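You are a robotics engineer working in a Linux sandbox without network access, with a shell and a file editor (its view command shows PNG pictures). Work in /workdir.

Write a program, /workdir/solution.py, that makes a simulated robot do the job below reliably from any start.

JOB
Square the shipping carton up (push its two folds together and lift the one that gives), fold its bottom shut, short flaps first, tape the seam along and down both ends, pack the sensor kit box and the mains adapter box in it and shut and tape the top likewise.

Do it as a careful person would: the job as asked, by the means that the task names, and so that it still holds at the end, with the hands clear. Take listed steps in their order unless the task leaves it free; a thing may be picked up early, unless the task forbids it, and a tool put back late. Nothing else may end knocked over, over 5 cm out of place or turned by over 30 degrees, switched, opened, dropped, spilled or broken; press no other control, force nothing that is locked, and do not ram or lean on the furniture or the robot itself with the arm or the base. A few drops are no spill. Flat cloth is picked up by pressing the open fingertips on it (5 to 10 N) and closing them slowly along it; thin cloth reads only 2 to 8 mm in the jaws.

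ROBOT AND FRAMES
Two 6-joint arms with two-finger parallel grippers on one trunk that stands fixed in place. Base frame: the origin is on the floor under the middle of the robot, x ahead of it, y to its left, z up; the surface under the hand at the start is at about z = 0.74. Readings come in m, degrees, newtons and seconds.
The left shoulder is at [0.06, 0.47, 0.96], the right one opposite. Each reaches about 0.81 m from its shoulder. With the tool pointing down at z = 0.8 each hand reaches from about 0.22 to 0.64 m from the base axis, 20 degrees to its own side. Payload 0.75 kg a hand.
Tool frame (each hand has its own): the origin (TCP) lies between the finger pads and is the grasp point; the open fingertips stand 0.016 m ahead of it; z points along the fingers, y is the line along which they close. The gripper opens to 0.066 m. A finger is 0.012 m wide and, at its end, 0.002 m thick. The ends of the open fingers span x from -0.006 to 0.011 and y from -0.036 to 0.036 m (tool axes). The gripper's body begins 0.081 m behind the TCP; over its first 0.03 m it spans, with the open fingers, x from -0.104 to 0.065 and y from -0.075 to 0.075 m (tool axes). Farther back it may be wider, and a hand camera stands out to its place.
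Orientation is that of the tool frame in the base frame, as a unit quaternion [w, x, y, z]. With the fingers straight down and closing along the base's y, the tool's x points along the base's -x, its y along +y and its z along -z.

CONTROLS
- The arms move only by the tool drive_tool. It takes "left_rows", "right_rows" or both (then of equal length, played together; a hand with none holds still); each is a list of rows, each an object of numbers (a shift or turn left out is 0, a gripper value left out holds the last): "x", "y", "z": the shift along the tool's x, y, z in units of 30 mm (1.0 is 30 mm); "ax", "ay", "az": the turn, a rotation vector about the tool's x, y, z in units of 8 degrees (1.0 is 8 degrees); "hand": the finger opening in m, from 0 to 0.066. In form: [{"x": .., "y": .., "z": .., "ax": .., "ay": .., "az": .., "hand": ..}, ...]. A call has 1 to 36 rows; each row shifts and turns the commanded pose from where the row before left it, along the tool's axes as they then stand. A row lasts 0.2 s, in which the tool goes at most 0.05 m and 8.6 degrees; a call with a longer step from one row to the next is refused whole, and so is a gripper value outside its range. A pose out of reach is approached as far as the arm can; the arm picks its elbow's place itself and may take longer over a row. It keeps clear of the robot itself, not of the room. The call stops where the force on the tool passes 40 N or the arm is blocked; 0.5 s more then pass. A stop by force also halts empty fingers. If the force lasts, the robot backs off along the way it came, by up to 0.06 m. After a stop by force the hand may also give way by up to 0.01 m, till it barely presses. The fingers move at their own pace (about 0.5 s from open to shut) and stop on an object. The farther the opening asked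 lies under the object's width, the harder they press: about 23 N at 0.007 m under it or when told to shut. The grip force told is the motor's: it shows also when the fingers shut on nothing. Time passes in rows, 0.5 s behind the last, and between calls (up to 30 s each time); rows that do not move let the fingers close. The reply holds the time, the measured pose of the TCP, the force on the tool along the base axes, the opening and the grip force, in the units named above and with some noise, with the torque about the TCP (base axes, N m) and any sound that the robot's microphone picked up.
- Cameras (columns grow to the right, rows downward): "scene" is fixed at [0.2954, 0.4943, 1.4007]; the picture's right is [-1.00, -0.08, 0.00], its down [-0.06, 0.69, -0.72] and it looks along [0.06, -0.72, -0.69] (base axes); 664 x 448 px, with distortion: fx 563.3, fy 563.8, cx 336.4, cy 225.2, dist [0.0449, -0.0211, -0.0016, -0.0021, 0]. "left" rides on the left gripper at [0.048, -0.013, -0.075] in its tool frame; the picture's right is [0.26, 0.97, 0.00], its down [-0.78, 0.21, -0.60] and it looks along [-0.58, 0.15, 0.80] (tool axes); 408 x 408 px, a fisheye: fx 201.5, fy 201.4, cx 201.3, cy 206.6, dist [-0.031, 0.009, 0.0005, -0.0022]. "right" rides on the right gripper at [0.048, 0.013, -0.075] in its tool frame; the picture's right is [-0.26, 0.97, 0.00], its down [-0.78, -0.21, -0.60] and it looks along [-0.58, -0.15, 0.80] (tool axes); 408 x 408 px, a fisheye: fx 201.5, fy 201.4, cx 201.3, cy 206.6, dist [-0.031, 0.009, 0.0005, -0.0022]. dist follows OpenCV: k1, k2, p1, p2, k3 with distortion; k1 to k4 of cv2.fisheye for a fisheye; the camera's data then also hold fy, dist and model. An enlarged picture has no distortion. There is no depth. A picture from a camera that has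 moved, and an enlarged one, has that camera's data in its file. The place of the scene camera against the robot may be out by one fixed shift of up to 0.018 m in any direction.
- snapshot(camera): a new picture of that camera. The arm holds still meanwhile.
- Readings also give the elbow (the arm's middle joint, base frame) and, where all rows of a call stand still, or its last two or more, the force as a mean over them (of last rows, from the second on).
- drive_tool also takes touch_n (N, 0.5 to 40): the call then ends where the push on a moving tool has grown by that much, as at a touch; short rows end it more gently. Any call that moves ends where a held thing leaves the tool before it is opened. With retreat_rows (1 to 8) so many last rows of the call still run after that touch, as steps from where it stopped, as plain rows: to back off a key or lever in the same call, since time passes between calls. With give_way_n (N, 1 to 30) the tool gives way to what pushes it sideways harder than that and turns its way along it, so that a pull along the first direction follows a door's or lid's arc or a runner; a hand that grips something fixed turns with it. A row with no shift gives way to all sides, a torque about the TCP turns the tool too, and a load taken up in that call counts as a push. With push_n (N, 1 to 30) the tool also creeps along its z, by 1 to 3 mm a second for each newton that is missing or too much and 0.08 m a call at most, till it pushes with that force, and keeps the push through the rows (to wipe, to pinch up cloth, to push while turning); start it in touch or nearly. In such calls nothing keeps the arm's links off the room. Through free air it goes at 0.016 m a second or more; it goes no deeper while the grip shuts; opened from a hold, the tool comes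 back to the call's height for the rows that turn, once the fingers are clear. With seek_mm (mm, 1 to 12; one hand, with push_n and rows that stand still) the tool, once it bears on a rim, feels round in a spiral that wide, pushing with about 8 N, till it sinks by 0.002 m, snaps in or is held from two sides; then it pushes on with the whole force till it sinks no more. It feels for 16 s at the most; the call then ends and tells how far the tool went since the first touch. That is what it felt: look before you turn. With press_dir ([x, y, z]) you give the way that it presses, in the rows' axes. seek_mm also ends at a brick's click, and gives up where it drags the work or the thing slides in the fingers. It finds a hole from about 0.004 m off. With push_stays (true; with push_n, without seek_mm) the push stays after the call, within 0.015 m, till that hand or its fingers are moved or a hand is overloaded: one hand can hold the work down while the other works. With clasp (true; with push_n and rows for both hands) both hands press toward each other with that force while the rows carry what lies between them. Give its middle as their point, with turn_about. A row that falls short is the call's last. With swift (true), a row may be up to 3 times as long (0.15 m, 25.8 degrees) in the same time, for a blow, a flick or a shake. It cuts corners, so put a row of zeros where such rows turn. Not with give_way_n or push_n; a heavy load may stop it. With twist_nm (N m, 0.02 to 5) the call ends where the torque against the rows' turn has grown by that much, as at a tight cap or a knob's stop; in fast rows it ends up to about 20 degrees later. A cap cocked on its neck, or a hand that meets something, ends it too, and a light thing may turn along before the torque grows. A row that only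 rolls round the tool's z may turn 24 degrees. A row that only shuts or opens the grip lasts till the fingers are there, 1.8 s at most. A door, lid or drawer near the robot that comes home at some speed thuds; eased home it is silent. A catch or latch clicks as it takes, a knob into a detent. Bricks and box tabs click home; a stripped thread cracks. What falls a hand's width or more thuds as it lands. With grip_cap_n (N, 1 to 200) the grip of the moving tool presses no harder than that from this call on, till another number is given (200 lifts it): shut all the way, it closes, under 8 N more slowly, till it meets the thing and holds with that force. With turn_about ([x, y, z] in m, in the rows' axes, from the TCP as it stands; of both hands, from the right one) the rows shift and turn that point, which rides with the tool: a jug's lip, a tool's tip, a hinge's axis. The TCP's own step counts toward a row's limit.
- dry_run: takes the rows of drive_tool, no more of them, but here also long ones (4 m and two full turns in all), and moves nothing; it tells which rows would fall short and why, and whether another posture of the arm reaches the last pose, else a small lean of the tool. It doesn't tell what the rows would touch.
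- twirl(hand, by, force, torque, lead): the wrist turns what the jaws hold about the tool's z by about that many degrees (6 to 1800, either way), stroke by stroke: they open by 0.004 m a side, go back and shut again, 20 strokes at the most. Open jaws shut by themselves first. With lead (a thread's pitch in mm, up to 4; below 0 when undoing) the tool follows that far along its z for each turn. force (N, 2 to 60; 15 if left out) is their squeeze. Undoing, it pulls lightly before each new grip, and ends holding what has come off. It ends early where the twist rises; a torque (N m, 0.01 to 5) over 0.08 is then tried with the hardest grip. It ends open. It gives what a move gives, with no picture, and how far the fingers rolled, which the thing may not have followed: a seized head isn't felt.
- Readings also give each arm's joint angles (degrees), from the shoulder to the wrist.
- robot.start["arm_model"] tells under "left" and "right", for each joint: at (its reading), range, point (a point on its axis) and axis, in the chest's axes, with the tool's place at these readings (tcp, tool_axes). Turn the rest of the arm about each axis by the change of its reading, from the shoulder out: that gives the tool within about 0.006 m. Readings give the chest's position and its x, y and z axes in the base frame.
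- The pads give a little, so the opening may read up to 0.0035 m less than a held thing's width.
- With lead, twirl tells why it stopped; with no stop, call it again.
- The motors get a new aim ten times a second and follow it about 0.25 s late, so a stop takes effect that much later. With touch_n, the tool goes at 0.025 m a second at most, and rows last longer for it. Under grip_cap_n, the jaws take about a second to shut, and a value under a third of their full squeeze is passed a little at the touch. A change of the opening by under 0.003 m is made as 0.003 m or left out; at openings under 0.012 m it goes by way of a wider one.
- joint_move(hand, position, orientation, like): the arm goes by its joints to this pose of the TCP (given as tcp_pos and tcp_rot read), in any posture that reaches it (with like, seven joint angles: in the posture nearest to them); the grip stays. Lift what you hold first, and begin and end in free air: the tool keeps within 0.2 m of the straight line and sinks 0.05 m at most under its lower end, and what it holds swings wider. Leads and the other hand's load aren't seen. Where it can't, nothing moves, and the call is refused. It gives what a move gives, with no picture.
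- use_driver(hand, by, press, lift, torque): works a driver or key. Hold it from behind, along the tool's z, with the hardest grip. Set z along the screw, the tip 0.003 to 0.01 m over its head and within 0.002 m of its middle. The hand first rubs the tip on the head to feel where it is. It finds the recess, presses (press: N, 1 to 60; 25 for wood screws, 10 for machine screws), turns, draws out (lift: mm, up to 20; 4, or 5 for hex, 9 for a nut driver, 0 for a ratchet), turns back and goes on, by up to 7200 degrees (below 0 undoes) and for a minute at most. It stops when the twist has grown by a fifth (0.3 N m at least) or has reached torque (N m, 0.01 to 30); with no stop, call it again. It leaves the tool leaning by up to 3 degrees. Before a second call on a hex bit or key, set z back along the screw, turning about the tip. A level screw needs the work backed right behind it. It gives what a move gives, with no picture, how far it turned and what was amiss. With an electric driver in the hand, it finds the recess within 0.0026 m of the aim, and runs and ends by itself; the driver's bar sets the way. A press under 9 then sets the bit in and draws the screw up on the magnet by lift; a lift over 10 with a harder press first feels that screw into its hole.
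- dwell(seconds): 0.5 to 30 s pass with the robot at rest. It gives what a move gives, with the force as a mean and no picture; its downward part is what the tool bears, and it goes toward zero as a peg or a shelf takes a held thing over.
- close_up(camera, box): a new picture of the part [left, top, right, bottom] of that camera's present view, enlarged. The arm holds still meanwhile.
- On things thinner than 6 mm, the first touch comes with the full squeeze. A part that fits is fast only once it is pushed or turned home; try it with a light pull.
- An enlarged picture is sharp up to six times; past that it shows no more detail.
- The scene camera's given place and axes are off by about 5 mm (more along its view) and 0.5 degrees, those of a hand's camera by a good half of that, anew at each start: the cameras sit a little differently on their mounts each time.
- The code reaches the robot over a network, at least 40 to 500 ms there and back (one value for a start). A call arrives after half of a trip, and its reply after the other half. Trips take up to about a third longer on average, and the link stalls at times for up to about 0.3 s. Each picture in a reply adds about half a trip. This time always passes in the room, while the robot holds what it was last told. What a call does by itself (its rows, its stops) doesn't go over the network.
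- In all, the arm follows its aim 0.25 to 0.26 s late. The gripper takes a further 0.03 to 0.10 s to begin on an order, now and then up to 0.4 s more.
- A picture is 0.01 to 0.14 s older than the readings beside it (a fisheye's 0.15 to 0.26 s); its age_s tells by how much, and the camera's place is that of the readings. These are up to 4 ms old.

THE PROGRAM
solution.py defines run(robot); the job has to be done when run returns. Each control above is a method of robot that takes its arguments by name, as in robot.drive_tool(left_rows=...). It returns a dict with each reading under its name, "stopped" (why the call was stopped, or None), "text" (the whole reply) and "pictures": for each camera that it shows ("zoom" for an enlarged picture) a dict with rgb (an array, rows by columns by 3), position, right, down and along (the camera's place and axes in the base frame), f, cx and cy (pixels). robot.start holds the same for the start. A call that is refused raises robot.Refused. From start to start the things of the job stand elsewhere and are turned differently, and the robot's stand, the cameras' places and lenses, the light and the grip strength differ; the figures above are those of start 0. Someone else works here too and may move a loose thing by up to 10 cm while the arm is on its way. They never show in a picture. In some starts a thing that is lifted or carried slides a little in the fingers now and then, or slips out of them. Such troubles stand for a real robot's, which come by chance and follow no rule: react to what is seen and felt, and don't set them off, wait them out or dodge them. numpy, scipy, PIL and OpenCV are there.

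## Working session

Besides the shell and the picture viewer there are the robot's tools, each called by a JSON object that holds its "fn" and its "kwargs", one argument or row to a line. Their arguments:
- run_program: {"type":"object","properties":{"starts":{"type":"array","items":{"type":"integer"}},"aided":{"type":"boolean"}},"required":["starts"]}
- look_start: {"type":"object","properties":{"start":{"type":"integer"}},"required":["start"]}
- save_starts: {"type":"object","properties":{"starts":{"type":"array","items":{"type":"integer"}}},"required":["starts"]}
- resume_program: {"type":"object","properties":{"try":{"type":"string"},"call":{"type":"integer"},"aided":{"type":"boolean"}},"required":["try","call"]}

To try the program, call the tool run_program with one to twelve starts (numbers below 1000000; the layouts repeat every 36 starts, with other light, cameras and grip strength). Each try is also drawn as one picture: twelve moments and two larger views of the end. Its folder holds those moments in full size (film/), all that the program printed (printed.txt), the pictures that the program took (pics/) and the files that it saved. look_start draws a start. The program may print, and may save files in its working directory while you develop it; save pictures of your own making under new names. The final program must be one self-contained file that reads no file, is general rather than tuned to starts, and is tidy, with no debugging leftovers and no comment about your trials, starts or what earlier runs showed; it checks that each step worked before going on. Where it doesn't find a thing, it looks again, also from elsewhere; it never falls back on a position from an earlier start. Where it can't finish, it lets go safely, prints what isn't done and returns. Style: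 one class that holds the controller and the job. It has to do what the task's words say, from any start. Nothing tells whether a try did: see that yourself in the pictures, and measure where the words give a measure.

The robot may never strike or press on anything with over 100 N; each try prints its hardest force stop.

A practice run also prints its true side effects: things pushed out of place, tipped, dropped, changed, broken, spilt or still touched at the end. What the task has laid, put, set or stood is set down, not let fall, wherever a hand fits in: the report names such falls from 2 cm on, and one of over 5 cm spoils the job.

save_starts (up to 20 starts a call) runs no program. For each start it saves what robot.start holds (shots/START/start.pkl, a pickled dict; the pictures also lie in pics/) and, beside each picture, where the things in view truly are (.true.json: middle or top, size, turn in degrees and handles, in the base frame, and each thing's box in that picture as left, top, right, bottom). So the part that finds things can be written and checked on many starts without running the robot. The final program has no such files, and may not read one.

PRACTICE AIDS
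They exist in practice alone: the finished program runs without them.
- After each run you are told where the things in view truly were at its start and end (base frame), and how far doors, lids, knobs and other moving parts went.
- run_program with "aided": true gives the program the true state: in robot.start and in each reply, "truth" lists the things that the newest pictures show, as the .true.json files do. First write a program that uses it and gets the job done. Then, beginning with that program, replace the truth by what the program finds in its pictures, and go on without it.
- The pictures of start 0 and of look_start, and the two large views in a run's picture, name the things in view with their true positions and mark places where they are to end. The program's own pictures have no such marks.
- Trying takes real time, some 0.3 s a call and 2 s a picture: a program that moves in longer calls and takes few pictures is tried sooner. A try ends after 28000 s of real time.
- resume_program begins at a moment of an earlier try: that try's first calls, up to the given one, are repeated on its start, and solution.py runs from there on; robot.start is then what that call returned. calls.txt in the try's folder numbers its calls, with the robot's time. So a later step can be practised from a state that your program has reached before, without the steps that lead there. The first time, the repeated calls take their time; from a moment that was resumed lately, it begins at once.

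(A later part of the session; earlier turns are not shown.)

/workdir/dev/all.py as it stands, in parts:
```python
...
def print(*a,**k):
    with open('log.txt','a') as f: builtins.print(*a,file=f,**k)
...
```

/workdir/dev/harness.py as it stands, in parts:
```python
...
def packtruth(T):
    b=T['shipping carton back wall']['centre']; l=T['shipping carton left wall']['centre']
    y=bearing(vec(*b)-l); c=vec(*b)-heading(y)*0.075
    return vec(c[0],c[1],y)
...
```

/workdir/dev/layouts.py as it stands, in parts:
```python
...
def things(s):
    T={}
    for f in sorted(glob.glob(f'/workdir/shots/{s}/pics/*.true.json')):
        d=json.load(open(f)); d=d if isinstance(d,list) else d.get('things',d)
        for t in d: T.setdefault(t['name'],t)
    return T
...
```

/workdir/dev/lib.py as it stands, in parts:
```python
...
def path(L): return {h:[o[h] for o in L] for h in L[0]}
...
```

```bash
cd /workdir; cat src/b_see.py; cat dev/all.py dev/harness.py dev/aid.py dev/exp1.py go.sh build.py tmp/sum.sh tmp/ed.py
```

```text
# ---- seeing: a view is a hand camera's picture; a shape is a thing's faces and the dark lines on it

def pixels(view, points):
    """Where points show in a fisheye view."""
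    c = (points - view["position"]) @ view["axes"].T
    r = np.hypot(c[..., 0], c[..., 1]) + 1e-9
    a = np.arctan2(r, c[..., 2])
    scale = a * np.polyval([*view["dist"][::-1], 1], a * a) / r
    return np.stack([view["cx"] + view["f"] * c[..., 0] * scale, view["cy"] + view["fy"] * c[..., 1] * scale], -1)


def sample(view, uv):
    """The colours at an array of picture places."""
    flat = uv.reshape(-1, uv.shape[-2], 2).astype(np.float32)
    colours = cv2.remap(view["colour"], flat, None, cv2.INTER_LINEAR, borderMode=cv2.BORDER_REPLICATE)
    return colours.reshape(*uv.shape[:-1], 3)


def in_sight(view, points):
    """Which points lie within the view and behind no part of the robot."""
    ray = points - view["position"]
    far = np.linalg.norm(ray, axis=-1, keepdims=True)
    ray = ray / far
    seen = ray @ view["axes"][2] > np.cos(np.radians(55))
    centres, radii = view["robot"]
    offsets = centres - view["position"]
    along = ray @ offsets.T
    hidden = (np.sum(offsets ** 2, 1) - along ** 2 < radii ** 2) & (along > 0) & (along < far)
    return seen & ~hidden.any(-1)


def behind(faces, eye, points):
    """Which points a face hides; a face is a parallelogram, given by its corners."""
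    corner, a, b = faces[:, 0], faces[:, 1] - faces[:, 0], faces[:, 3] - faces[:, 0]
    ray = points - eye
    matrix = np.stack(np.broadcast_arrays(a, b, -ray[:, None]), -1) + 1e-9 * np.eye(3)
    u, v, t = np.moveaxis(np.linalg.solve(matrix, np.broadcast_to(eye - corner, matrix.shape[:-1])[..., None])[..., 0], -1, 0)
    ahead = (1 - t) * np.linalg.norm(ray, axis=1)[:, None]
    return ((abs(u - 0.5) < 0.51) & (abs(v - 0.5) < 0.51) & (t > 0) & (ahead > 0.004)).any(1)


def plate(corner, a, b):
    return [corner, corner + a, corner + a + b, corner + b]


def sides(outline):
    return [(outline[i - 1], outline[i]) for i in range(len(outline))]


def cuboid(centre, size, R):
    """A cuboid's top and side faces, and its edges."""
    low = plate(centre - R @ size / 2, R[:, 0] * size[0], R[:, 1] * size[1])
    up = R[:, 2] * size[2]
    top = [p + up for p in low]
    return [top] + [plate(p, q - p, up) for p, q in sides(low)], sides(top) + sides(low) + list(zip(low, top))


def edge_marks(view, ends, dark, reach):
    """For short stretches of outline: their normals, and the offsets and strengths of the best edges beside them."""
    tangent = ends[:, 1] - ends[:, 0]
    normal = tangent[:, ::-1] * (-1, 1) / np.linalg.norm(tangent, axis=1)[:, None]
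    line = ends[:, None, 0] + tangent[:, None] * np.linspace(0.05, 0.95, 9)[:, None]
    offsets = np.arange(-reach - 3, reach + 3.1, 0.5)
    profile = sample(view, line[:, :, None] + normal[:, None, None] * offsets[:, None]).mean(1)
    profile /= profile.mean(1, keepdims=True)
    step = profile[:, 8:-4] - profile[:, 4:-8]
    light = profile.mean(-1)
    ridge = np.maximum(np.minimum(light[:, 12:], light[:, :-12]) - light[:, 6:-6], 0)
    strength = np.where(dark[:, None], ridge, np.sqrt(step.mean(-1) ** 2 + 4 * step.var(-1)))
    before, middle, after = strength[:, :-2], strength[:, 1:-1], strength[:, 2:]
    peaks = np.where((middle > before) & (middle >= after), middle, 0)
    place = offsets[7:-7] + 0.25 * np.clip((after - before) / (2 * middle - before - after + 1e-9), -1, 1)
    best = np.argsort(-peaks, axis=1)[:, :6]
    height = np.take_along_axis(peaks, best, 1) ** 2
    return normal, np.take_along_axis(place, best, 1), height / (height + 0.04 ** 2)


def outline(views, shape, values):
    """A shape's faces, edges and which of those are dark lines, for each view.

    The last values are six for each view: by how much its hand is turned about the tips (degrees) and shifted."""
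    faces, edges, lines = shape(values[:-6 * len(views)])
    dark = np.arange(len(edges) + len(lines)) >= len(edges)
    return [[view["tips"] + (np.array(part) - view["tips"] - error[3:]) @ rotation(np.radians(error[:3]))
             for part in (faces, edges + lines)] + [dark]
            for view, error in zip(views, values[-6 * len(views):].reshape(-1, 6))]


def edge_terms(view, faces, edges, dark, nudged, reach):
    """The edges found beside the visible outline, and how far each of the nudged outlines moves towards them."""
    parts = np.clip(np.linalg.norm(np.diff(pixels(view, edges), axis=1), axis=-1)[:, 0] / 12, 1, 25).astype(int)
    which = np.repeat(np.arange(len(edges)), parts)
    shares = np.concatenate([(np.arange(n)[:, None] + (0, 1, 0.5)) / n for n in parts])[..., None]
    spots = edges[which, :1] * (1 - shares) + edges[which, 1:] * shares
    uv = pixels(view, spots)
    keep = in_sight(view, spots).all(1) & ~behind(faces, view["position"], spots[:, 2])
    keep &= np.linalg.norm(uv[:, 1] - uv[:, 0], axis=1) > 3
    if not keep.any():
        return np.zeros((0, len(nudged))), np.zeros((0, 6)), np.zeros((0, 6))
    which, shares, uv = which[keep], shares[keep, 2], uv[keep]
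    normal, place, weight = edge_marks(view, uv, dark[which], reach)
    moved = pixels(view, nudged[:, which, 0] * (1 - shares) + nudged[:, which, 1] * shares) - uv[:, 2]
    if 'DRAW' in globals(): view['drawn'] = uv, normal
    return np.sum(moved * normal, -1).T, place, weight


def align(views, shape, prior, scatter, reaches=(20, 8, 4)):
    """Fit a shape to the edges in some views, from prior values and their covariance.

    Gives the fitted values, their covariance and the share of the outline that was found."""
    count = len(prior)
    root = np.linalg.cholesky(scatter + 1e-14 * np.eye(count))
    x, random = np.zeros(count), np.random.default_rng(0)
    for reach in reaches:
        nudged = [outline(views, shape, prior + root @ (x + nudge)) for nudge in 0.01 * np.eye(count)]
        terms = [edge_terms(view, *lines, np.array([other[i][1] for other in nudged]), reach)
                 for i, (view, lines) in enumerate(zip(views, outline(views, shape, prior + root @ x)))]
        J, place, weight = map(np.concatenate, zip(*terms))
        if len(J) < 8:
            return prior, scatter, 0.0
        J = J / 0.01
        tries = random.normal(size=(60, count))
        tries *= (np.linspace(0, 1, 60) * np.minimum(1.5, reach / np.abs(tries @ J.T).max(1)))[:, None]
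        for blur in np.geomspace(reach / 5, 0.9, 10):
            match = weight * np.exp(-0.5 * ((place - (tries @ J.T)[..., None]) / blur) ** 2)
            trust = match / (match.sum(-1, keepdims=True) + 0.15) / (3 * blur ** 2)
            firmness = (J.T * trust.sum(-1)[:, None]) @ J + np.eye(count)
            tries = np.linalg.solve(firmness, ((trust * place).sum(-1) @ J - x)[..., None])[..., 0]
        found = match.max(-1)
        best = np.argmax(np.log(found + 0.15).sum(1) / 3 - 0.5 * np.sum((x + tries) ** 2, 1))
        x = x + tries[best]
    if 'DRAW' in globals(): DRAW(views, [len(t[0]) for t in terms], J @ tries[best], found[best])
    return prior + root @ x, root @ np.linalg.inv(firmness[best]) @ root.T, found[best].mean()


def finger_shape(p, R):
    corners = np.array([(0.0137, 0.0443, -0.008), (0.0091, 0.0331, 0.016), (-0.0002, 0.0323, 0.016),
                        (-0.0129, 0.0357, -0.02)])
    edges = [edge for s in (-1, 1) for edge in sides(p + (corners * (1, s, 1)) @ R.T)[1:]]
    return lambda v: ([plate(p + R[:, 2], X, Y)], edges, [])


def box_shape(name, floor, screens):
    def shape(v):
        faces, edges = cuboid(vec(v[0], v[1], floor + BOXES[name][2] / 2), BOXES[name], turn(2, v[2]))
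        return [*faces, *screens], edges, []
    return shape


def gun_shape(p, G):
    """The tape gun: its handle, the rims of its roll and its roller, and the dark core of the roll."""
    def ring(centre, radius, count):
        return p + (centre + radius * turn(2, np.linspace(0, 360, count, endpoint=False))[:, :, 0]) @ G.T
    faces, edges = cuboid(p, vec(0.129, 0.0212, 0.028), G)
    lines, waist, half = [], ring(ROLL, 0.052, 12), 0.026 * G[:, 2]
    faces += [plate(a - half, b - a, 2 * half) for a, b in sides(waist)] + [waist[k::3] for k in range(3)]
    for side in (Z, -Z):
        edges += sides(ring(ROLL + 0.026 * side, 0.054, 30)) + sides(ring(ROLLER + 0.027 * side, 0.0125, 8))
        lines += sides(ring(ROLL + 0.026 * side, 0.0368, 24))
    return faces, edges, lines


def pack_shape(v):
    """The flat carton: its outline, the slots between the upper layer's flaps, and their creases."""
    def at(along, across):
        height = TABLE + np.interp(along, (-0.18, -0.03), (0.007, 0.0135))
        return vec(v[0], v[1], height) + turn(2, v[2]) @ vec(along, across, 0)
    edges = [(at(-0.1808, -0.1237), at(-0.1808, 0.1237)), (at(0.1804, -0.127), at(0.1804, 0.127))]
    lines = []
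    for s in (-1, 1):
        edges += [(at(-0.1808, s * 0.1237), at(-0.0295, s * 0.1237)), (at(-0.0295, s * 0.127), at(0.1804, s * 0.127))]
        lines += [(at(-0.0295, s * 0.053), at(-0.0295, s * 0.12)), (at(-0.0295, s * 0.0513), at(0.1804, s * 0.0513)),
                  (at(-0.0295, s * 0.047), at(-0.1808, s * 0.047))]
    return [plate(vec(0, 0, TABLE), X, Y)], edges, lines


def carton_frame(stance, x, y, yaw, shear=0.0):
    """The carton's middle and its axes, which are skew by `shear` degrees while it is not square."""
    skew = np.column_stack([X, heading(90 - shear), Z])
    if stance == "lying":
        return vec(x, y, TABLE + SKIN + WIDE * skew[1, 1]), turn(2, yaw) @ turn(0, -90) @ skew
    return vec(x, y, MIDDLE_HEIGHT[stance]), turn(2, yaw) @ skew


def shut_shape(stance):
    def shape(v):
        height = MIDDLE_HEIGHT[stance] + HIGH_HINGE + SKIN - TABLE
        return *cuboid(vec(v[0], v[1], TABLE + height / 2), vec(2 * (LONG + SKIN), 2 * (WIDE + SKIN), height), turn(2, v[2])), []
    return shape


def carton_shape(stance):
    """The opened carton, from its x, y, yaw and shear and the angles of its upper flaps."""
    def shape(v):
        centre, C = carton_frame(stance, *v[:4])
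        faces, edges = [], []
        for (name, out), angle in zip(FLAPS.items(), v[4:]):
            hinge, (along, away, off) = flap_frame(name, angle)[0], flap_frame(name, angle)[1].T
            half = abs(along @ (LONG, WIDE, 0))
            depth = 2 * hinge[2] + (SKIN if stance == "upright" else FLAP)
            wall = plate(hinge + out * SKIN - along * (half + SKIN), 2 * along * (half + SKIN), -Z * depth)
            flap = plate(hinge + off * SKIN / 2 - along * (half - 0.003), 2 * along * (half - 0.003), away * FLAP)
            faces += [wall, flap]
            edges += sides(wall)[2:] + sides(flap)
        return centre + np.array(faces) @ C.T, list(centre + np.array(edges) @ C.T), []
    return shape


# Colours as log brightness, log red/green and log green/blue against the table's wood: their middle and their spread.
COLOURS = {PACK: ((-0.05, 0.06, 0.08), (0.25, 0.05, 0.06)), KIT: ((0.3, -0.11, -0.23), (0.22, 0.08, 0.08)),
           ADAPTER: ((-0.13, -0.65, -0.26), (0.3, 0.25, 0.12)), GUN: ((-0.45, 0.82, -0.14), (0.35, 0.25, 0.15)),
           "table": ((-0.12, 0.02, 0.03), (0.36, 0.09, 0.11))}
CELL = 0.005
GRID = np.stack(np.meshgrid(np.arange(0.05, 0.9, CELL), np.arange(-0.8, 0.65, CELL), [0.0], indexing="ij"), -1)[:, :, 0]


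def tints(view, points):
    return np.log(sample(view, pixels(view, points))) @ np.array([[1 / 3, 1, 0], [1 / 3, -1, 1], [1 / 3, 0, -1]])


def chart(view, name, height):
    """A view laid onto a level plane: how much each cell has a thing's colour, and which cells show."""
    points = GRID + Z * height
    tint, seen = tints(view, points), in_sight(view, points)
    wood = tint[seen & (abs(tint[..., 1] - 0.15) < 0.15) & (abs(tint[..., 2] - 0.28) < 0.2)]
    if len(wood) < 200:
        return np.zeros(seen.shape), np.zeros_like(seen)
    wood = wood[wood[:, 0] > np.percentile(wood[:, 0], 40)]
    middle, spread = COLOURS[name]
    tint = np.minimum(tint - np.median(wood, 0), (0.3, np.inf, np.inf))
    return np.exp(-0.5 * np.sum(((tint - middle) / spread) ** 2, -1)) * seen, seen


def footprint(name, points, margin=0.0):
    """Which points, in a thing's own frame, lie on its coloured top (the gun's handle) or within a margin of it."""
    half = BOXES[name][:2] / 2 if name in BOXES else vec(0.18, 0.125) if name == PACK else vec(0.065, 0.012)
    return np.all(abs(points[..., :2]) < half + margin, -1)


def candidates(views, name, floor, count=3):
    """The places (x, y, yaw) where a thing's colour and outline stand out most from what it lies on, and by how much."""
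    match, seen = np.sum([chart(view, name, floor + (0.01 if name == PACK else 0.037)) for view in views], 0)
    bare = np.max([chart(view, "table", TABLE)[0] > 0.25 for view in views], 0) | (floor == DECK)
    layers = np.dstack([match / np.maximum(seen, 1), bare & (seen > 0), seen > 0]).astype(np.float32)
    span = np.arange(-50, 51) * CELL
    patch = np.stack(np.meshgrid(span, span, [0.0], indexing="ij"), -1)[:, :, 0]
    yaws, scores = np.arange(0, 180, 6), []
    for yaw in yaws:
        core, inside, around = (footprint(name, patch @ turn(2, yaw), margin) for margin in (-0.03, 0, 0.025))
        sums = np.array([cv2.filter2D(layers, -1, (mask / mask.sum()).astype(np.float32), borderType=cv2.BORDER_CONSTANT)
                         for mask in (inside & ~core, around & ~inside)])
        on, beside = sums / np.maximum(sums[..., 2:], 0.05)
        shown = np.clip(sums[..., 2].min(0), 0, 1)
        scores.append((on[..., 0] - beside[..., 0]) * np.minimum(beside[..., 1] / 0.7, 1) * np.sqrt(shown))
    scores, found = np.array(scores), []
    for _ in range(count):
        k, i, j = np.unravel_index(scores.argmax(), scores.shape)
        found.append((vec(*GRID[i, j, :2], yaws[k]), scores[k, i, j]))
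        scores[:, np.linalg.norm(GRID - GRID[i, j], axis=-1) < 0.04] = -1
    return found
import builtins
def print(*a,**k):
    with open('log.txt','a') as f: builtins.print(*a,file=f,**k)
for f in ('src/a_geom','src/b_see','src/c_arm','src/d_sight','src/e_job','src/f_tape','dev/harness','dev/aid'): exec(compile(open(f'/workdir/{f}.py').read(),f'/workdir/{f}.py','exec'))
import traceback
NAMES='survey parkK popped stood shut1 taped1 flipped A K shut2 taped2'.split()
class D(Aid,DevMixin,Tape):
    def do(d,first=None,upto=None):
        "first = first step to run"
        S=list(zip(NAMES,d.steps()))
        try:
            for n,(what,f) in S[NAMES.index(first) if first else 0:NAMES.index(upto)+1 if upto else None]:
                if not d.succeeds(what,f): print('GAVE UP',n); break
                d.mark(n)
            else:
                if not upto: d.stand_by(*HANDS); print('ALL DONE')
        except Exception: print(''.join(traceback.format_exc().splitlines(True)[-9:]))
        d.save()
# dev-only helpers, exec'd after the src files
import pickle,glob,os,sys,time
np.set_printoptions(precision=4,suppress=True,linewidth=220)
OUT=[]
def DRAW(views,counts,D,M):
  k=0; OUT.clear()
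  for view,n in zip(views,counts):
    im=cv2.resize(np.clip(view['colour'][:,:,::-1]-12,0,255).astype('u1'),None,fx=2,fy=2,interpolation=cv2.INTER_CUBIC)
    if n:
      for (a,b,_),nn,dd,mm in zip(*view['drawn'],D[k:k+n],M[k:k+n]):
        a,b=(a*0.75+b*0.25+nn*dd+0.25)*2,(b*0.75+a*0.25+nn*dd+0.25)*2
        cv2.line(im,tuple((a*16).astype(int)),tuple((b*16).astype(int)),(0,255,0) if mm>0.3 else (255,0,255),1,cv2.LINE_AA,4)
    OUT.append(im); k+=n
TN={GUN:'red tape gun'}
def packtruth(T):
    b=T['shipping carton back wall']['centre']; l=T['shipping carton left wall']['centre']
    y=bearing(vec(*b)-l); c=vec(*b)-heading(y)*0.075
    return vec(c[0],c[1],y)
class DevMixin:
    _n=0
    def dev_init(s,src=None):
        s._truth={}; s._marks={}; s._views=[]; s._note(s.robot.start); s._t0=time.time()
        if src:
            now=s.robot.start; best=(9e9,)
            for f in glob.glob(f'/workdir/runs/{src}*/marks.pkl'):
                try: M=pickle.load(open(f,'rb'))
                except Exception: continue
                for t,m in M.items():
                    if abs(t-now['time_s'])<15:
                        d=pickle.loads(m['d']); e=sum(np.abs(d['target'][h]-d['offset'][h]-s.reading(h)[0]).sum() for h in HANDS)+2*abs(t-now['time_s'])
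                        if e<best[0]: best=e,f,t,M
            e,f,t,M=best
            print('restored',f.split('/')[3],M[t]['_name'],t,now['time_s'],round(e,1)); s.__dict__.update(pickle.loads(M[t]['d'])); s._marks={k:v for k,v in M.items() if k<=t}
            pickle.dump(s._marks,open('marks.pkl','wb'))
    def _note(s,r):
        for t in r.get('truth',[]) or []: s._truth[t['name']]=dict(t,_n=s._n)
    def call(s,name,**k):
        s._n+=1
        r=super().call(name,**k); s._note(r)
        ex=[l for l in r['text'].split('\n') if l and not l.startswith(('time_s','left_','right_','chest','left joints allow','right joints allow','stops so far')) and name not in ('close_up','snapshot','dry_run','joint_move')]
        if ex and not (all(l.startswith('heard: rip') and 'snap' not in l for l in ex)): print(f'  !![{s._n}]',' / '.join(ex)[:200])
        return r
    def look(s,hand):
        v=super().look(hand); v['n']=s._n
        s._views.append(dict(v,colour=np.clip(v['colour']-12+0.5,0,255).astype('u1'),truth=dict(s._truth),stance=getattr(s,'stance',None)))
        return v
    def save(s): pickle.dump(s._views,open('views.pkl','wb'))
    def mark(s,name):
        d={k:v for k,v in s.__dict__.items() if k not in('robot','state','_marks','_views','_t0','verbose') and not callable(v)}; d['_w']={h:s.opening(h) for h in HANDS}
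        s._marks[s.state['time_s']]={'_name':name,'d':pickle.dumps(d)}
        pickle.dump(s._marks,open('marks.pkl','wb')); s.save(); print(f'== MARK {name} call {s._n} t={s.state["time_s"]} real={time.time()-s._t0:.0f}')
    def show(s,tag='',hs=HANDS):
        for h in ([hs] if isinstance(hs,str) else hs):
            p,R=s.pose(h); pc,Rc=s.goal(h)
            print(f"[{s._n}] {tag} {h[0]} tip={s.tips(h).round(3)} dp={((p-pc)*1000).round()} F={np.round(s.state[h+'_force'])} w={s.opening(h)} q={s.joints(h).round()}")
    def T(s,k): return s._truth['shipping carton '+k] if 'shipping carton '+k in s._truth else s._truth[k]
    def tbox(s):
        W={k:s._truth.get(f'shipping carton {k} wall') for k in('left','right','back')}
        if not (W['left'] and W['right']): return np.zeros(3),0
        a,b=vec(*W['left']['centre']),vec(*W['right']['centre'])
        return (a+b)/2,bearing(a-b)
    def fl(s,tag='',snap=True):
        if 'truth' not in s.state and not s._truth: return
        if snap: s.call('snapshot',camera='scene')
        g=lambda k:s._truth.get('shipping carton '+k,{}).get('now',-99)
        c,y=s.tbox()
        part='top' if getattr(s,'stance','')=='upright' else 'bottom'
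        print(f"[{s._n}] {tag} wall {g('left wall'):.0f}",*[f"{k[0]}{g(f'{k} {part} flap'):.0f}" for k in('left','right','front','back')],f"c={c.round(3)} yaw={y:.0f} tilt={s._truth.get('shipping carton',{}).get('tilt')}",end='')
    def true_place(s,name):
        if name==PACK: return packtruth(s._truth)
        t=s._truth[TN.get(name,name)]; return vec(*(t['handles'][0] if name==GUN else t['centre'])[:2],t['yaw'])
    def err(s,name):
        try:
            c,y=s.things[name]; t=s.true_place(name); return f"{name[:6]} err {((c[:2]-t[:2])*1000).round()} {wrap(y-t[2],180 if name in BOXES else 360):.1f}"
        except KeyError: return name+' ?'
    def zoom(s,P,half=70,cam='scene'):
        sys.path.insert(0,'/workdir/dev'); import lib
        if cam!='scene' or not hasattr(s,'_scene'):
            c=s.call('snapshot',camera=cam)['pictures'][cam]
            if cam=='scene': s._scene=c
        else: c=s._scene
        H,W=c['rgb'].shape[:2]; u=lib.project(c,np.array(P))[0]; hx=half*W/H
        u=np.clip(u,[hx,half],[W-1-hx,H-1-half])
        return s.call('close_up',camera=cam,box=[int(b) for b in (u[0]-hx,u[1]-half,u[0]+hx,u[1]+half)])['pictures']['zoom']
class Aid:
    verbose=()
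    use_truth=True
    def note(s,tag):
        if tag.startswith('pick '): print('  ',s.err(tag[5:])); return
        if tag=='trouble': print('   at call',s._n,s.state['time_s'],[l.split(', in ')[1].split()[0] for l in traceback.format_exc().split('\n') if ', in ' in l][1:]); return
        if tag=='pack': print('  ',s.err(PACK),s.things[PACK][0][:2],round(s.things[PACK][1])); return
        if not any(tag.startswith(v) for v in s.verbose): return
        if tag.startswith('gun'): s.call('snapshot',camera='scene'); g=s.T('red tape gun'); print(tag,g['centre'],g['handles'],g['yaw'],g['tilt'],s.state['right_force']); return
        if tag.startswith('roll'): return s.true_roller(tag)
        if tag.startswith('steer'): print('        ',tag,' '.join(f'{x:.0f}' for x in s._hand[0]),round(s._hand[1],2)); return
        s.fl(tag); print('      ',*[f"{h[0]} dp={((s.pose(h)[0]-s.goal(h)[0])*1000).round()} F={np.round(s.state[h+'_force'])} w={s.opening(h)}" for h in HANDS])
        if tag.startswith('lower'): b=s._truth[tag[6:]]; print('    box',((vec(*b['centre'])-s.carton[0])@s.carton[1]*1000).round(),b['tilt'])
    def true_carton(s,stance=None,T=None,near=None):
        T=T or s._truth; stance=stance or s.stance; near=s.place[2] if near is None else near
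        g=lambda k,f='centre':np.array(T['shipping carton '+k][f])
        t=g('left wall')-g('right wall'); c=(g('left wall')+g('right wall'))/2; yaw=bearing(t)
        swap=abs(wrap(yaw-near))>90; yaw=near+wrap(yaw-near,180)
        part='top' if stance=='upright' else 'bottom'
        a={k:float(T.get(f'shipping carton {k} {part} flap',{}).get('now',np.nan)) for k in('left','right','front','back')}
        front=(g('back wall')-c)@heading(yaw+90)<0 if stance!='lying' else True
        b=g('back wall')-c; sh=np.degrees(np.arcsin(np.clip(b@heading(yaw)/WIDE,-1,1)))*(-1 if front else 1)
        return vec(c[0],c[1],yaw,sh,a['right' if swap else 'left'],a['left' if swap else 'right'],a['front' if front else 'back'],a['back' if front else 'front'])
    def seen(s,values,quality,guess):
        q=np.round(quality if len(quality)<4 else [len(quality),max(quality)],2)
        try: t=s.true_carton()
        except KeyError: print(f'[{s._n}] {s.stance[:3]}',values.round(3)[:2],values[2:].round().astype(int),q); return
        k=vec(1000,1000,1,1,1,1,1,1); I=lambda v:' '.join(f'{x:.0f}' for x in v)
        print(f'[{s._n}] {s.stance[:3]} true {I(t*k)} | guess {I(((guess-t)*k)[:3])} | fit {I((values-t)*k)}',q)
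        s._views[-1]['carton']=(s.stance,guess,t)
    def true_gun(s):
        from scipy.optimize import least_squares
        s.call('snapshot',camera='scene'); g=s.T('red tape gun'); H=vec(*g['handles'][0]); p,R=s.pose('right'); G0=R@s.gun_in_hand[1]
        def res(v):
            G=rotation(v)@G0
            return np.r_[(G@(0.0933,0.0172,0)-(vec(*g['centre'])-H))/0.0005,(np.degrees(np.arccos(G[2,2]))-g['tilt'])/0.4,wrap(bearing(G[:,0])-g['yaw'])*np.hypot(*G[:2,0])/0.4,v/0.1]
        return H,rotation(least_squares(res,np.zeros(3)).x)@G0,G0
    def true_roller(s,tag=''):
        H,G,G0=s.true_gun(); p,R=s.pose('right')
        r=H+G@ROLLER; nom=p+R@s.working_point['right']; c,y=s.tbox(); C=turn(2,s.place[2]+wrap(y-s.place[2],180))
        I=lambda v:' '.join(f'{x:.0f}' for x in v)
        print(f'[{s._n}]',tag[5:],'| true',I((r-c)@C*1000),'axle t,z',I(np.degrees(G[:,2]@C)[[0,2]]),'| read',I((nom-s.carton[0])@s.carton[1]*1000),'axle',I(np.degrees(G0[:,2]@s.carton[1])[[0,2]]),'| piv',I(np.degrees(rotvec(G0.T@G))),'F',I(vec(*s.state['right_force'])@C),'car',I((c-s.carton[0])@C*1000),round(wrap(y-s.place[2],180)),s.heard[getattr(s,'_h',0):]); s._h=len(s.heard)
def drags(d,hand,cases):
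    for pitch,roll,width,force in cases:
        try:
            d.call('snapshot',camera='scene'); t=d.true_place(PACK); d.note_place(PACK,t)
            point=d.things[PACK][0]+heading(t[2])*0.03+Z*0.001
            yaw=bearing(point-d.shoulder[hand]); R=aim(yaw,pitch,roll)
            if width and roll: point=point+R[:,1]*np.sign(R[2,1])*width/2
            d.approach(d.choose([(hand,[tips_at(point+Z*0.045,R),tips_at(point,R)],1)],[PACK,'table'],width),grip=width)
            d.go(0.008,push={hand:-force*Z},**{hand:tips_at(point,R)})
            out=[f"dz {1000*(d.pose(hand)[0]-d.goal(hand)[0])[2]:.0f}"]
            for k,(a,m) in enumerate(((0,-0.02),(0,0.02),(0,0),(90,0.03),(90,0))):
                before,tip=t,d.tips(hand)
                d.go(0.01,**{hand:tips_at(point+heading(yaw+a)*m,R)})
                d.call('snapshot',camera='scene'); t=d.true_place(PACK)
                loc=(tip-vec(*before[:2],0))@turn(2,before[2]); moved=(vec(*t[:2],0)+turn(2,t[2])@loc-tip)[:2]; f=(d.tips(hand)-tip)[:2]
                out.append(f"{1000*moved@unit(f):.0f}/{1000*np.linalg.norm(f):.0f}")
            print(hand,pitch,roll,width,force,*out)
            d.go(0.012,push={hand:np.zeros(3)},**{hand:tips_at(point+Z*0.045,R)})
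        except Trouble as e: print(hand,pitch,roll,width,'--',e)
    d.stand_by(hand)
ATT=[(89,0,0),(75,0,0),(60,0,0),(45,0,0),(85,90,0),(75,90,0),(62,90,0),(50,90,0),(42,90,0),(35,90,0),(75,0,0.03),(55,0,0.03)]
def which(robot,cands):
    for s in cands:
        st=pickle.load(open(f'/workdir/shots/{s}/start.pkl','rb'))
        if all(np.abs(vec(*st[h+'_joint angles'])-robot.start[h+'_joint angles']).max()<0.8 for h in HANDS) and np.abs(st['pictures']['scene']['position']-robot.start['pictures']['scene']['position']).max()<1e-3: return s
#!/bin/bash
# go.sh SRC FIRST UPTO [verbose] [pre python] [post python]
cat > /workdir/solution.py <<F
exec(open('/workdir/dev/all.py').read())
def run(robot):
    d=D(robot); d.dev_init(${1:+'$1'}); d.verbose=tuple('$4'.split())
    $5
    d.do('$2','$3')
    $6
F
mkdir -p /workdir/hist; cat /workdir/src/*.py > /workdir/hist/$(date +%d%H%M%S).py
import re,sys,ast
R=lambda n:open(f'/workdir/src/{n}.py').read()
HEAD='''"""Square up, tape, pack and seal a shipping carton with two soft-jointed arms.

The hand cameras first calibrate the joints and find the things; the two boxes wait on the robot's deck while the
carton is opened, shut and taped at its bottom, and turned over. Every step is checked in new pictures, and after a
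mishap the robot frees its hands, looks again and repeats the step."""

'''
def clean(s):
    return ''.join(l for l in s.splitlines(True) if not re.search(r"in globals\(\)|self\.(note|seen|mark)\(",l))
inits,bodies=[],[]
for n in ('c_arm','d_sight','e_job','f_tape'):
    s=clean(R(n)).split('\n',1)[1]
    m=re.match(r"    def __init__\(self, robot\):\n((?:        .*\n)+)\n",s)
    if m: inits.append(m.group(1).replace("        super().__init__(robot)\n","")); s=s[m.end():]
    bodies.append(s.strip('\n'))
out=HEAD+clean(R('a_geom')).strip('\n')+'\n\n\n'+clean(R('b_see')).strip('\n')+'\n\n\nclass Packer:\n    """The controller of both arms and their cameras, and the job that it does."""\n\n    def __init__(self, robot):\n'+''.join(inits)+'\n'+'\n\n'.join(bodies)+'\n\n\ndef run(robot):\n    Packer(robot).work()\n'
tree=ast.parse(out)
names=[f.name for c in tree.body if isinstance(c,ast.ClassDef) for f in c.body if isinstance(f,ast.FunctionDef)]
assert len(names)==len(set(names)),[n for n in names if names.count(n)>1]
for n in names+[f.name for f in tree.body if isinstance(f,ast.FunctionDef)]+re.findall(r'\b[A-Z_]{3,}\b',R('a_geom')):
    if len(re.findall(r'\b'+n+r'\b',out))<2 and n not in('__init__','run'): print('unused',n)
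print(len(out.splitlines()),'lines; longest',max(map(len,out.splitlines())))
open(sys.argv[1] if len(sys.argv)>1 else '/workdir/solution.py','w').write(out)
#!/bin/bash
for d in runs/$1_*; do echo -n "= ${d#runs/}: "; grep -E "MARK|Could not|GAVE|ALL DONE|Error" $d/log.txt | awk '{ if ($2=="MARK") {if ($3!="parkA" && $3!="survey") printf "%s ", $3; t=$6} else {sub(/Could not [^:]*: /,""); printf "[%s] ", substr($0,1,70)} } END {print t}'; done
def sub(path, pairs):
    s=open(path).read()
    for a,b in pairs:
        assert s.count(a)==1,(path,a,s.count(a))
        s=s.replace(a,b)
    open(path,'w').write(s)
def swap(path,start,end,new):
    s=open(path).read(); a=s.index(start); b=s.index(end,a) if end else len(s)
    open(path,'w').write(s[:a]+new+s[b:])
A,B,C,S,J,T=['src/'+n+'.py' for n in ('a_geom','b_see','c_arm','d_sight','e_job','f_tape')]
```

```bash
cd /workdir; cat dev/layouts.py tmp/t1.py tmp/off.sh dev/offline.py; python dev/layouts.py 2>&1 | head -45; ls runs | tail -12
```

```text
import json,glob,numpy as np,cv2,sys
sys.path.insert(0,'/workdir/dev')
def things(s):
    T={}
    for f in sorted(glob.glob(f'/workdir/shots/{s}/pics/*.true.json')):
        d=json.load(open(f)); d=d if isinstance(d,list) else d.get('things',d)
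        for t in d: T.setdefault(t['name'],t)
    return T
if __name__=='__main__':
    names={}
    for s in range(36):
        T=things(s)
        for k in T: names.setdefault(k,[]).append(s)
    for k,v in names.items():
        if 'carton' in k and 'leaflet' not in k: continue
        t=things(v[0])[k]; print(k,len(v),{a:b for a,b in t.items() if a in('centre','size','yaw','foot_top_z','top_z','tilt')})
import pickle,glob
exec(open('/workdir/dev/all.py').read())
class F: start=pickle.load(open('/workdir/shots/0/start.pkl','rb'))
def load(run,name):
    d=D(F); M=pickle.load(open(sorted(glob.glob(f'/workdir/runs/{run}*/marks.pkl'),key=len)[0],'rb')); t=[k for k in M if M[k]['_name']==name][-1]; d.__dict__.update(pickle.loads(M[t]['d'])); return d
print=builtins.print
def why(d,options,ignore,width,bends=(1,-1),top=4):
    out=[]
    for k,(h,way,m) in enumerate(options):
        for bend in bends:
            p=d.follow(h,between(way),bend)
            if p is not None:
                g={n:round(1000*d.clearance(h,p,['mate',*[i for i in ignore if i in('table','load')]]+[x for x in d.solids if x!=n],width).min()) for n in ['-']+list(d.solids) if n not in ignore}
                out.append((min(g.values()),h,k,bend,round(d.spare(h,p),1),{n:v for n,v in g.items() if v<6 and (n=='-' or v<g['-'])}))
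    print('  reachable',len(out),'of',len(options))
    for o in sorted(out,key=lambda o:-o[0])[:top]: print('   ',o)
def spy(d):
    old=d.choose
    def choose(options,ignore=(),width=None,bends=(1,-1)):
        r=old(options,ignore,width,bends)
        if r[0] is None: why(d,options,ignore,width,bends)
        return r
    d.choose=choose
def solids(d):
    for k,s in d.solids.items(): print('   ',k,(s[0]-s[1])[:2].round(3),(s[0]+s[1])[:2].round(3))
#!/bin/bash
# off.sh RUN FIRST UPTO
rm -f /tmp/off/log.txt; cd /workdir; timeout 500 python -W ignore dev/offline.py $1 $2 ${3:-taped2} 2>&1 | tr '\n' ' '; echo; grep -v -E "true|^   (confirm|recheck)" /tmp/off/log.txt | cut -c1-150 | tail -${4:-25}
# dry check of solution.py with a perfectly tracking stand-in: offline.py RUN MARK  |  offline.py start N
import sys,glob,pickle,os,numpy as np
from scipy.spatial.transform import Rotation
os.makedirs('/tmp/off',exist_ok=True); os.chdir('/tmp/off')
G={'__name__':'sol'}; exec(open('/workdir/solution.py').read(),G)
Arms=G.get('Arms') or G['Packer']; HANDS=G['HANDS']
S0=pickle.load(open('/workdir/shots/0/start.pkl','rb'))
class Fake:
    Refused=RuntimeError
    def __init__(s):
        s.start=S0; s.a=Arms.__new__(Arms); s.a.offset={h:np.zeros(6) for h in HANDS}; s.a.shoulder={h:np.array([0.06,0.47*G['SIDE'][h],0.96]) for h in HANDS}
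        if sys.argv[1]=='start':
            sys.path.insert(0,'/workdir/dev'); import layouts
            st=pickle.load(open(f'/workdir/shots/{sys.argv[2]}/start.pkl','rb')); s.t=0; s.truth=list(layouts.things(int(sys.argv[2])).values())
            s.q={h:np.array(st[h+'_joint angles'])[[0,1,3,4,5,6]] for h in HANDS}; s.cmd={h:s.a.forward(h,s.q[h]) for h in HANDS}; s.w={h:0.066 for h in HANDS}
        else:
            M=pickle.load(open(glob.glob(f'/workdir/runs/{sys.argv[1]}*/marks.pkl')[0],'rb')); s.t=[k for k in M if M[k]['_name']==sys.argv[2]][-1]
            d=pickle.loads(M[s.t]['d']); s.q={h:d['target'][h]-d['offset'][h] for h in HANDS}; s.cmd=dict(d['command']); s.truth=list(d['_truth'].values()); s.w=d.get('_w',{h:0.0 for h in HANDS})
        s.start=s.reply()
    def reply(s):
        r={'time_s':s.t,'stopped':None,'text':'','truth':s.truth,'pictures':{**S0['pictures'],'zoom':S0['pictures']['scene']}}
        for h in HANDS:
            p,R=s.cmd[h]; x,y,z,w=Rotation.from_matrix(R).as_quat()
            r.update({h+'_tcp_pos':list(p),h+'_tcp_rot':[w,x,y,z],h+'_force':[0,0,0],h+'_wrist_torque':[0,0,0],h+'_grip_width':s.w[h],h+'_gripper_force':0,h+'_joint angles':list(np.insert(s.q[h],2,0))})
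        return r
    def drive_tool(s,**k):
        for h in HANDS:
            for row in k.get(h+'_rows',[]):
                p,R=s.cmd[h]; g=lambda *n:np.array([row.get(i,0) for i in n])
                assert np.linalg.norm(g('x','y','z'))*0.03<=0.05 and np.linalg.norm(g('ax','ay','az'))*8<=8.6
                s.cmd[h]=p+R@g('x','y','z')*0.03,R@Rotation.from_rotvec(np.radians(g('ax','ay','az')*8)).as_matrix(); s.w[h]=row.get('hand',s.w[h])
                o=[q for b in(1,-1) if (q:=s.a.inverse(h,s.cmd[h],b)) is not None]
                if o: s.q[h]=min(o,key=lambda q:np.abs(q-s.q[h]).sum())
        s.t+=0.5+0.2*max(len(k.get(h+'_rows',[])) for h in HANDS); return s.reply()
    def __getattr__(s,n): return lambda **k:s.reply()
G['OFFLINE']=True
if 'D' in G and len(sys.argv)>3:
    D=G['D']; F=Fake(); d=D(F); d.dev_init(sys.argv[1])
    d.recheck=lambda n,v:0; d.find=lambda n,v=():None; d.see_gun_in_hand=lambda:True; d.shows_tape=lambda v:True; d.fit_carton=lambda v,s,g,sp,sh=3:(np.array(g,float),1); d.mark=lambda n:print('mark',n,round(F.t))
    d.yielding=lambda h,q,f:0; d.look=lambda h:None; d.seen=lambda *a:None; d.note=lambda t:None; d.save=lambda:None
    def grip(**k):
        for h,w in k.items():
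            near=min((n for n in d.things if n!=G['PACK']),key=lambda n:np.linalg.norm(d.things[n][0]-d.tips(h)))
            F.w[h]=w if w>0.04 else 0.0215 if near==G['GUN'] else G['BOXES'][near][1]
        d.state=F.reply()
    d.grip=grip; d.do(sys.argv[2],sys.argv[3]); sys.exit()
G['run'](Fake())
sensor kit box 36 {'centre': [0.477, 0.026, 0.76], 'size': [0.11, 0.054, 0.04], 'yaw': 50.0, 'tilt': 0, 'foot_top_z': [0.74, 0.78]}
mains adapter box 36 {'centre': [0.329, 0.071, 0.76], 'size': [0.082, 0.05, 0.04], 'yaw': -134.0, 'tilt': 0, 'foot_top_z': [0.74, 0.78]}
red tape gun 8 {'centre': [0.502, -0.491, 0.769], 'size': [0.307, 0.125, 0.058], 'yaw': 17.0, 'tilt': 0, 'foot_top_z': [0.74, 0.798]}
blue patch lead 30 {'centre': [0.313, 0.172, 0.743], 'top_z': 0.746}
blue patch plug 30 {'centre': [0.422, 0.148, 0.746], 'size': [0.012, 0.012, 0.046], 'yaw': -90.0, 'tilt': 90, 'foot_top_z': [0.74, 0.752]}
burnt power module 5 {'centre': [0.34, 0.84, 0.749], 'size': [0.058, 0.037, 0.019], 'yaw': -84.0, 'tilt': 0, 'foot_top_z': [0.74, 0.759]}
long thumb nut 5 {'centre': [0.34, 0.956, 0.797], 'size': [0.025, 0.025, 0.034], 'yaw': -90.0, 'tilt': 0, 'foot_top_z': [0.78, 0.814]}
green patch plug 5 {'centre': [0.422, 0.454, 0.746], 'size': [0.012, 0.012, 0.046], 'yaw': -90.0, 'tilt': 90, 'foot_top_z': [0.74, 0.752]}
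green patch lead 3 {'centre': [0.313, 0.43, 0.743], 'top_z': 0.746}
black patch plug 17 {'centre': [0.422, 0.352, 0.746], 'size': [0.012, 0.012, 0.046], 'yaw': -90.0, 'tilt': 90, 'foot_top_z': [0.74, 0.752]}
black patch lead 11 {'centre': [0.313, 0.376, 0.743], 'top_z': 0.746}
module cooler 1 {'centre': [0.341, 0.95, 0.788], 'size': [0.112, 0.044, 0.028], 'yaw': -90.0, 'tilt': 0, 'foot_top_z': [0.774, 0.802]}
106_start4
106_start8
107_start0
107_start10
107_start11
107_start15
107_start16
107_start18
107_start19
107_start27
107_start28
107_start4
```

```bash
cd /workdir; cat > tmp/lay.py <<'E'
import sys; sys.path.insert(0,'dev'); import layouts, numpy as np
exec(open('/workdir/dev/all.py').read())
out=[]
for s in range(36):
    T=layouts.things(s)
    try: p=packtruth(T); out.append(f"{s}:{p[0]:.2f},{p[1]:.2f},{p[2]:.0f}")
    except KeyError: out.append(f"{s}:?")
builtins.print(' | '.join(out))
E
python tmp/lay.py; grep -E "flat c err|goal|recheck flat" runs/107_start{0,4,10,11,15,16,18,27}/log.txt | cut -c10-120 | head -70
```

```text
0:0.34,-0.21,-80 | 1:0.37,-0.20,-115 | 2:0.43,-0.14,-93 | 3:0.35,-0.13,-62 | 4:0.47,-0.17,-54 | 5:0.51,-0.16,-76 | 6:0.38,-0.14,-90 | 7:0.43,-0.19,-101 | 8:0.31,-0.14,-87 | 9:0.45,-0.13,-90 | 10:0.47,-0.11,-83 | 11:0.43,-0.19,-67 | 12:0.39,-0.17,-76 | 13:0.31,-0.05,-82 | 14:0.42,-0.21,-82 | 15:0.48,-0.17,-56 | 16:0.34,-0.12,-108 | 17:0.44,-0.28,-80 | 18:0.38,-0.24,-90 | 19:0.43,-0.04,-90 | 20:0.44,-0.21,-94 | 21:0.29,-0.23,-106 | 22:0.38,-0.14,-90 | 23:0.30,-0.20,-82 | 24:0.46,-0.08,10 | 25:0.38,-0.14,-90 | 26:0.31,-0.19,-62 | 27:? | 28:0.43,-0.04,-90 | 29:0.43,-0.13,-113 | 30:0.46,-0.15,-114 | 31:0.40,-0.17,-93 | 32:0.32,-0.17,-125 | 33:0.37,-0.18,-58 | 34:0.33,-0.24,-102 | 35:0.42,-0.16,-90
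start0/log.txt:   goal [ 0.39  -0.06   0.747] -90
start0/log.txt:   recheck flat carton [  0.3325  -0.2014 -80.397 ] 0.65
start0/log.txt:   flat c err [-3.  6.] -0.3 [ 0.3325 -0.2014] -80
start0/log.txt:   recheck flat carton [  0.3855  -0.06   -90.0005] 0.04
start0/log.txt:   flat c err [-4.  3.] -0.4 [ 0.319  -0.1896] -76
start0/log.txt:   recheck flat carton [  0.3767  -0.0569 -94.3105] 0.07
start0/log.txt:   flat c err [-4.  4.] -0.8 [ 0.3578 -0.113 ] -84
start0/log.txt:   recheck flat carton [  0.3754  -0.0524 -95.2311] 0.4
start0/log.txt:   flat c err [ 4. 45.] -0.4 [ 0.3754 -0.0524] -95
start0/log.txt:   goal [ 0.39  -0.06   0.747] -90
start0/log.txt:   recheck flat carton [  0.377   -0.0477 -96.0707] 0.43
start0/log.txt:   flat c err [ 3. 46.] -0.3 [ 0.377  -0.0477] -96
start0/log.txt:   goal [ 0.39  -0.06   0.747] -90
start0/log.txt:   recheck flat carton [  0.3798  -0.0437 -96.9265] 0.42
start0/log.txt:   flat c err [ 4. 47.] -0.6 [ 0.3798 -0.0437] -97
start4/log.txt:   goal [ 0.39  -0.06   0.747] -90
start4/log.txt:   recheck flat carton [  0.4724  -0.1658 -53.3151] 0.6
start4/log.txt:   flat c err [5. 6.] 0.3 [ 0.4724 -0.1658] -53
start4/log.txt:   recheck flat carton [  0.4055  -0.0738 -82.4544] 0.6
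start4/log.txt:   flat c err [-0.  6.] -0.1 [ 0.4055 -0.0738] -82
start10/log.txt:   goal [ 0.37  -0.045  0.747] -90
start10/log.txt:   recheck flat carton [  0.4782  -0.1042 -83.2953] 0.64
start10/log.txt:   flat c err [7. 2.] 0.0 [ 0.4782 -0.1042] -83
start10/log.txt:   recheck flat carton [  0.3738  -0.0452 -89.1552] 0.65
start10/log.txt:   flat c err [6. 3.] 0.2 [ 0.3738 -0.0452] -89
start11/log.txt:   goal [ 0.39  -0.06   0.747] -90
start11/log.txt:   recheck flat carton [  0.4251  -0.192  -67.553 ] 0.66
start11/log.txt:   flat c err [-8. -3.] -0.5 [ 0.4251 -0.192 ] -68
start11/log.txt:   recheck flat carton [  0.3931  -0.0685 -91.6189] 0.66
start11/log.txt:   flat c err [-8. -5.] -1.3 [ 0.3931 -0.0685] -92
start11/log.txt:   goal [ 0.39  -0.06   0.747] -90
start11/log.txt:   recheck flat carton [   0.3486    0.0886 -112.6918] 0.52
start11/log.txt:   flat c err [-7. -2.] -1.1 [0.3486 0.0886] -113
start11/log.txt:   recheck flat carton [  0.3889  -0.0597 -93.5583] 0.06
start11/log.txt:   flat c err [ 81. 125.] 53.3 [0.3379 0.3448] 91
start11/log.txt:   goal [ 0.39  -0.06   0.747] -90
start11/log.txt:   recheck flat carton [ 0.3372  0.3423 89.0931] 0.25
start11/log.txt:   flat c err [ 3. -0.] -0.9 [0.3239 0.3368] -91
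start15/log.txt:   goal [ 0.39  -0.06   0.747] -90
start15/log.txt:   recheck flat carton [  0.4817  -0.1765 -54.7548] 0.68
start15/log.txt:   flat c err [-0. -2.] -0.5 [ 0.4817 -0.1765] -55
start15/log.txt:   recheck flat carton [  0.3941  -0.0646 -88.8658] 0.66
start15/log.txt:   flat c err [-1.  1.] -0.1 [ 0.3941 -0.0646] -89
start16/log.txt:   goal [ 0.35  -0.045  0.747] -90
start16/log.txt:   recheck flat carton [   0.3344   -0.1179 -107.8294] 0.65
start16/log.txt:   flat c err [-3. -0.] 0.3 [ 0.3344 -0.1179] -108
start16/log.txt:   recheck flat carton [  0.3481  -0.0478 -93.9423] 0.07
start16/log.txt:   flat c err [-3. -2.] -0.2 [ 0.3387 -0.1123] -109
start16/log.txt:   recheck flat carton [  0.3437  -0.0468 -91.5811] 0.07
start16/log.txt:   flat c err [-3. -3.] 0.1 [ 0.3427 -0.1047] -109
start16/log.txt:   recheck flat carton [  0.3502  -0.046  -99.8727] 0.41
start16/log.txt:   flat c err [ 6. 48.] 0.1 [ 0.3502 -0.046 ] -100
start16/log.txt:   recheck flat carton [  0.351   -0.0469 -99.8589] 0.42
start16/log.txt:   flat c err [ 6. 47.] 0.7 [ 0.351  -0.0469] -100
start16/log.txt:   recheck flat carton [   0.3524   -0.0456 -100.0312] 0.42
start16/log.txt:   flat c err [ 6. 48.] 0.5 [ 0.3524 -0.0456] -100
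start16/log.txt:   recheck flat carton [   0.355    -0.0442 -100.1828] 0.43
start16/log.txt:   flat c err [ 6. 48.] 0.4 [ 0.355  -0.0442] -100
start16/log.txt:   goal [ 0.325 -0.045  0.747] -90
start16/log.txt:   recheck flat carton [  0.3548  -0.0445 -99.4629] 0.42
start16/log.txt:   flat c err [ 5. 48.] 0.7 [ 0.3548 -0.0445] -99
start16/log.txt:   recheck flat carton [  0.3452  -0.0477 -95.615 ] 0.43
start16/log.txt:   flat c err [ 0. 42.] 0.4 [ 0.3452 -0.0477] -96
start16/log.txt:   goal [ 0.35  -0.045  0.747] -90
start16/log.txt:   recheck flat carton [  0.3506  -0.0415 -96.7257] 0.43
start16/log.txt:   flat c err [ 3. 45.] 0.3 [ 0.3506 -0.0415] -97
start18/log.txt:   goal [ 0.39  -0.06   0.747] -90
start18/log.txt:   recheck flat carton [  0.3785  -0.229  -89.523 ] 0.64
start18/log.txt:   flat c err [ 3. 11.] 0.8 [ 0.3785 -0.229 ] -90
start18/log.txt:   recheck flat carton [  0.3794  -0.062  -91.9717] 0.16
```

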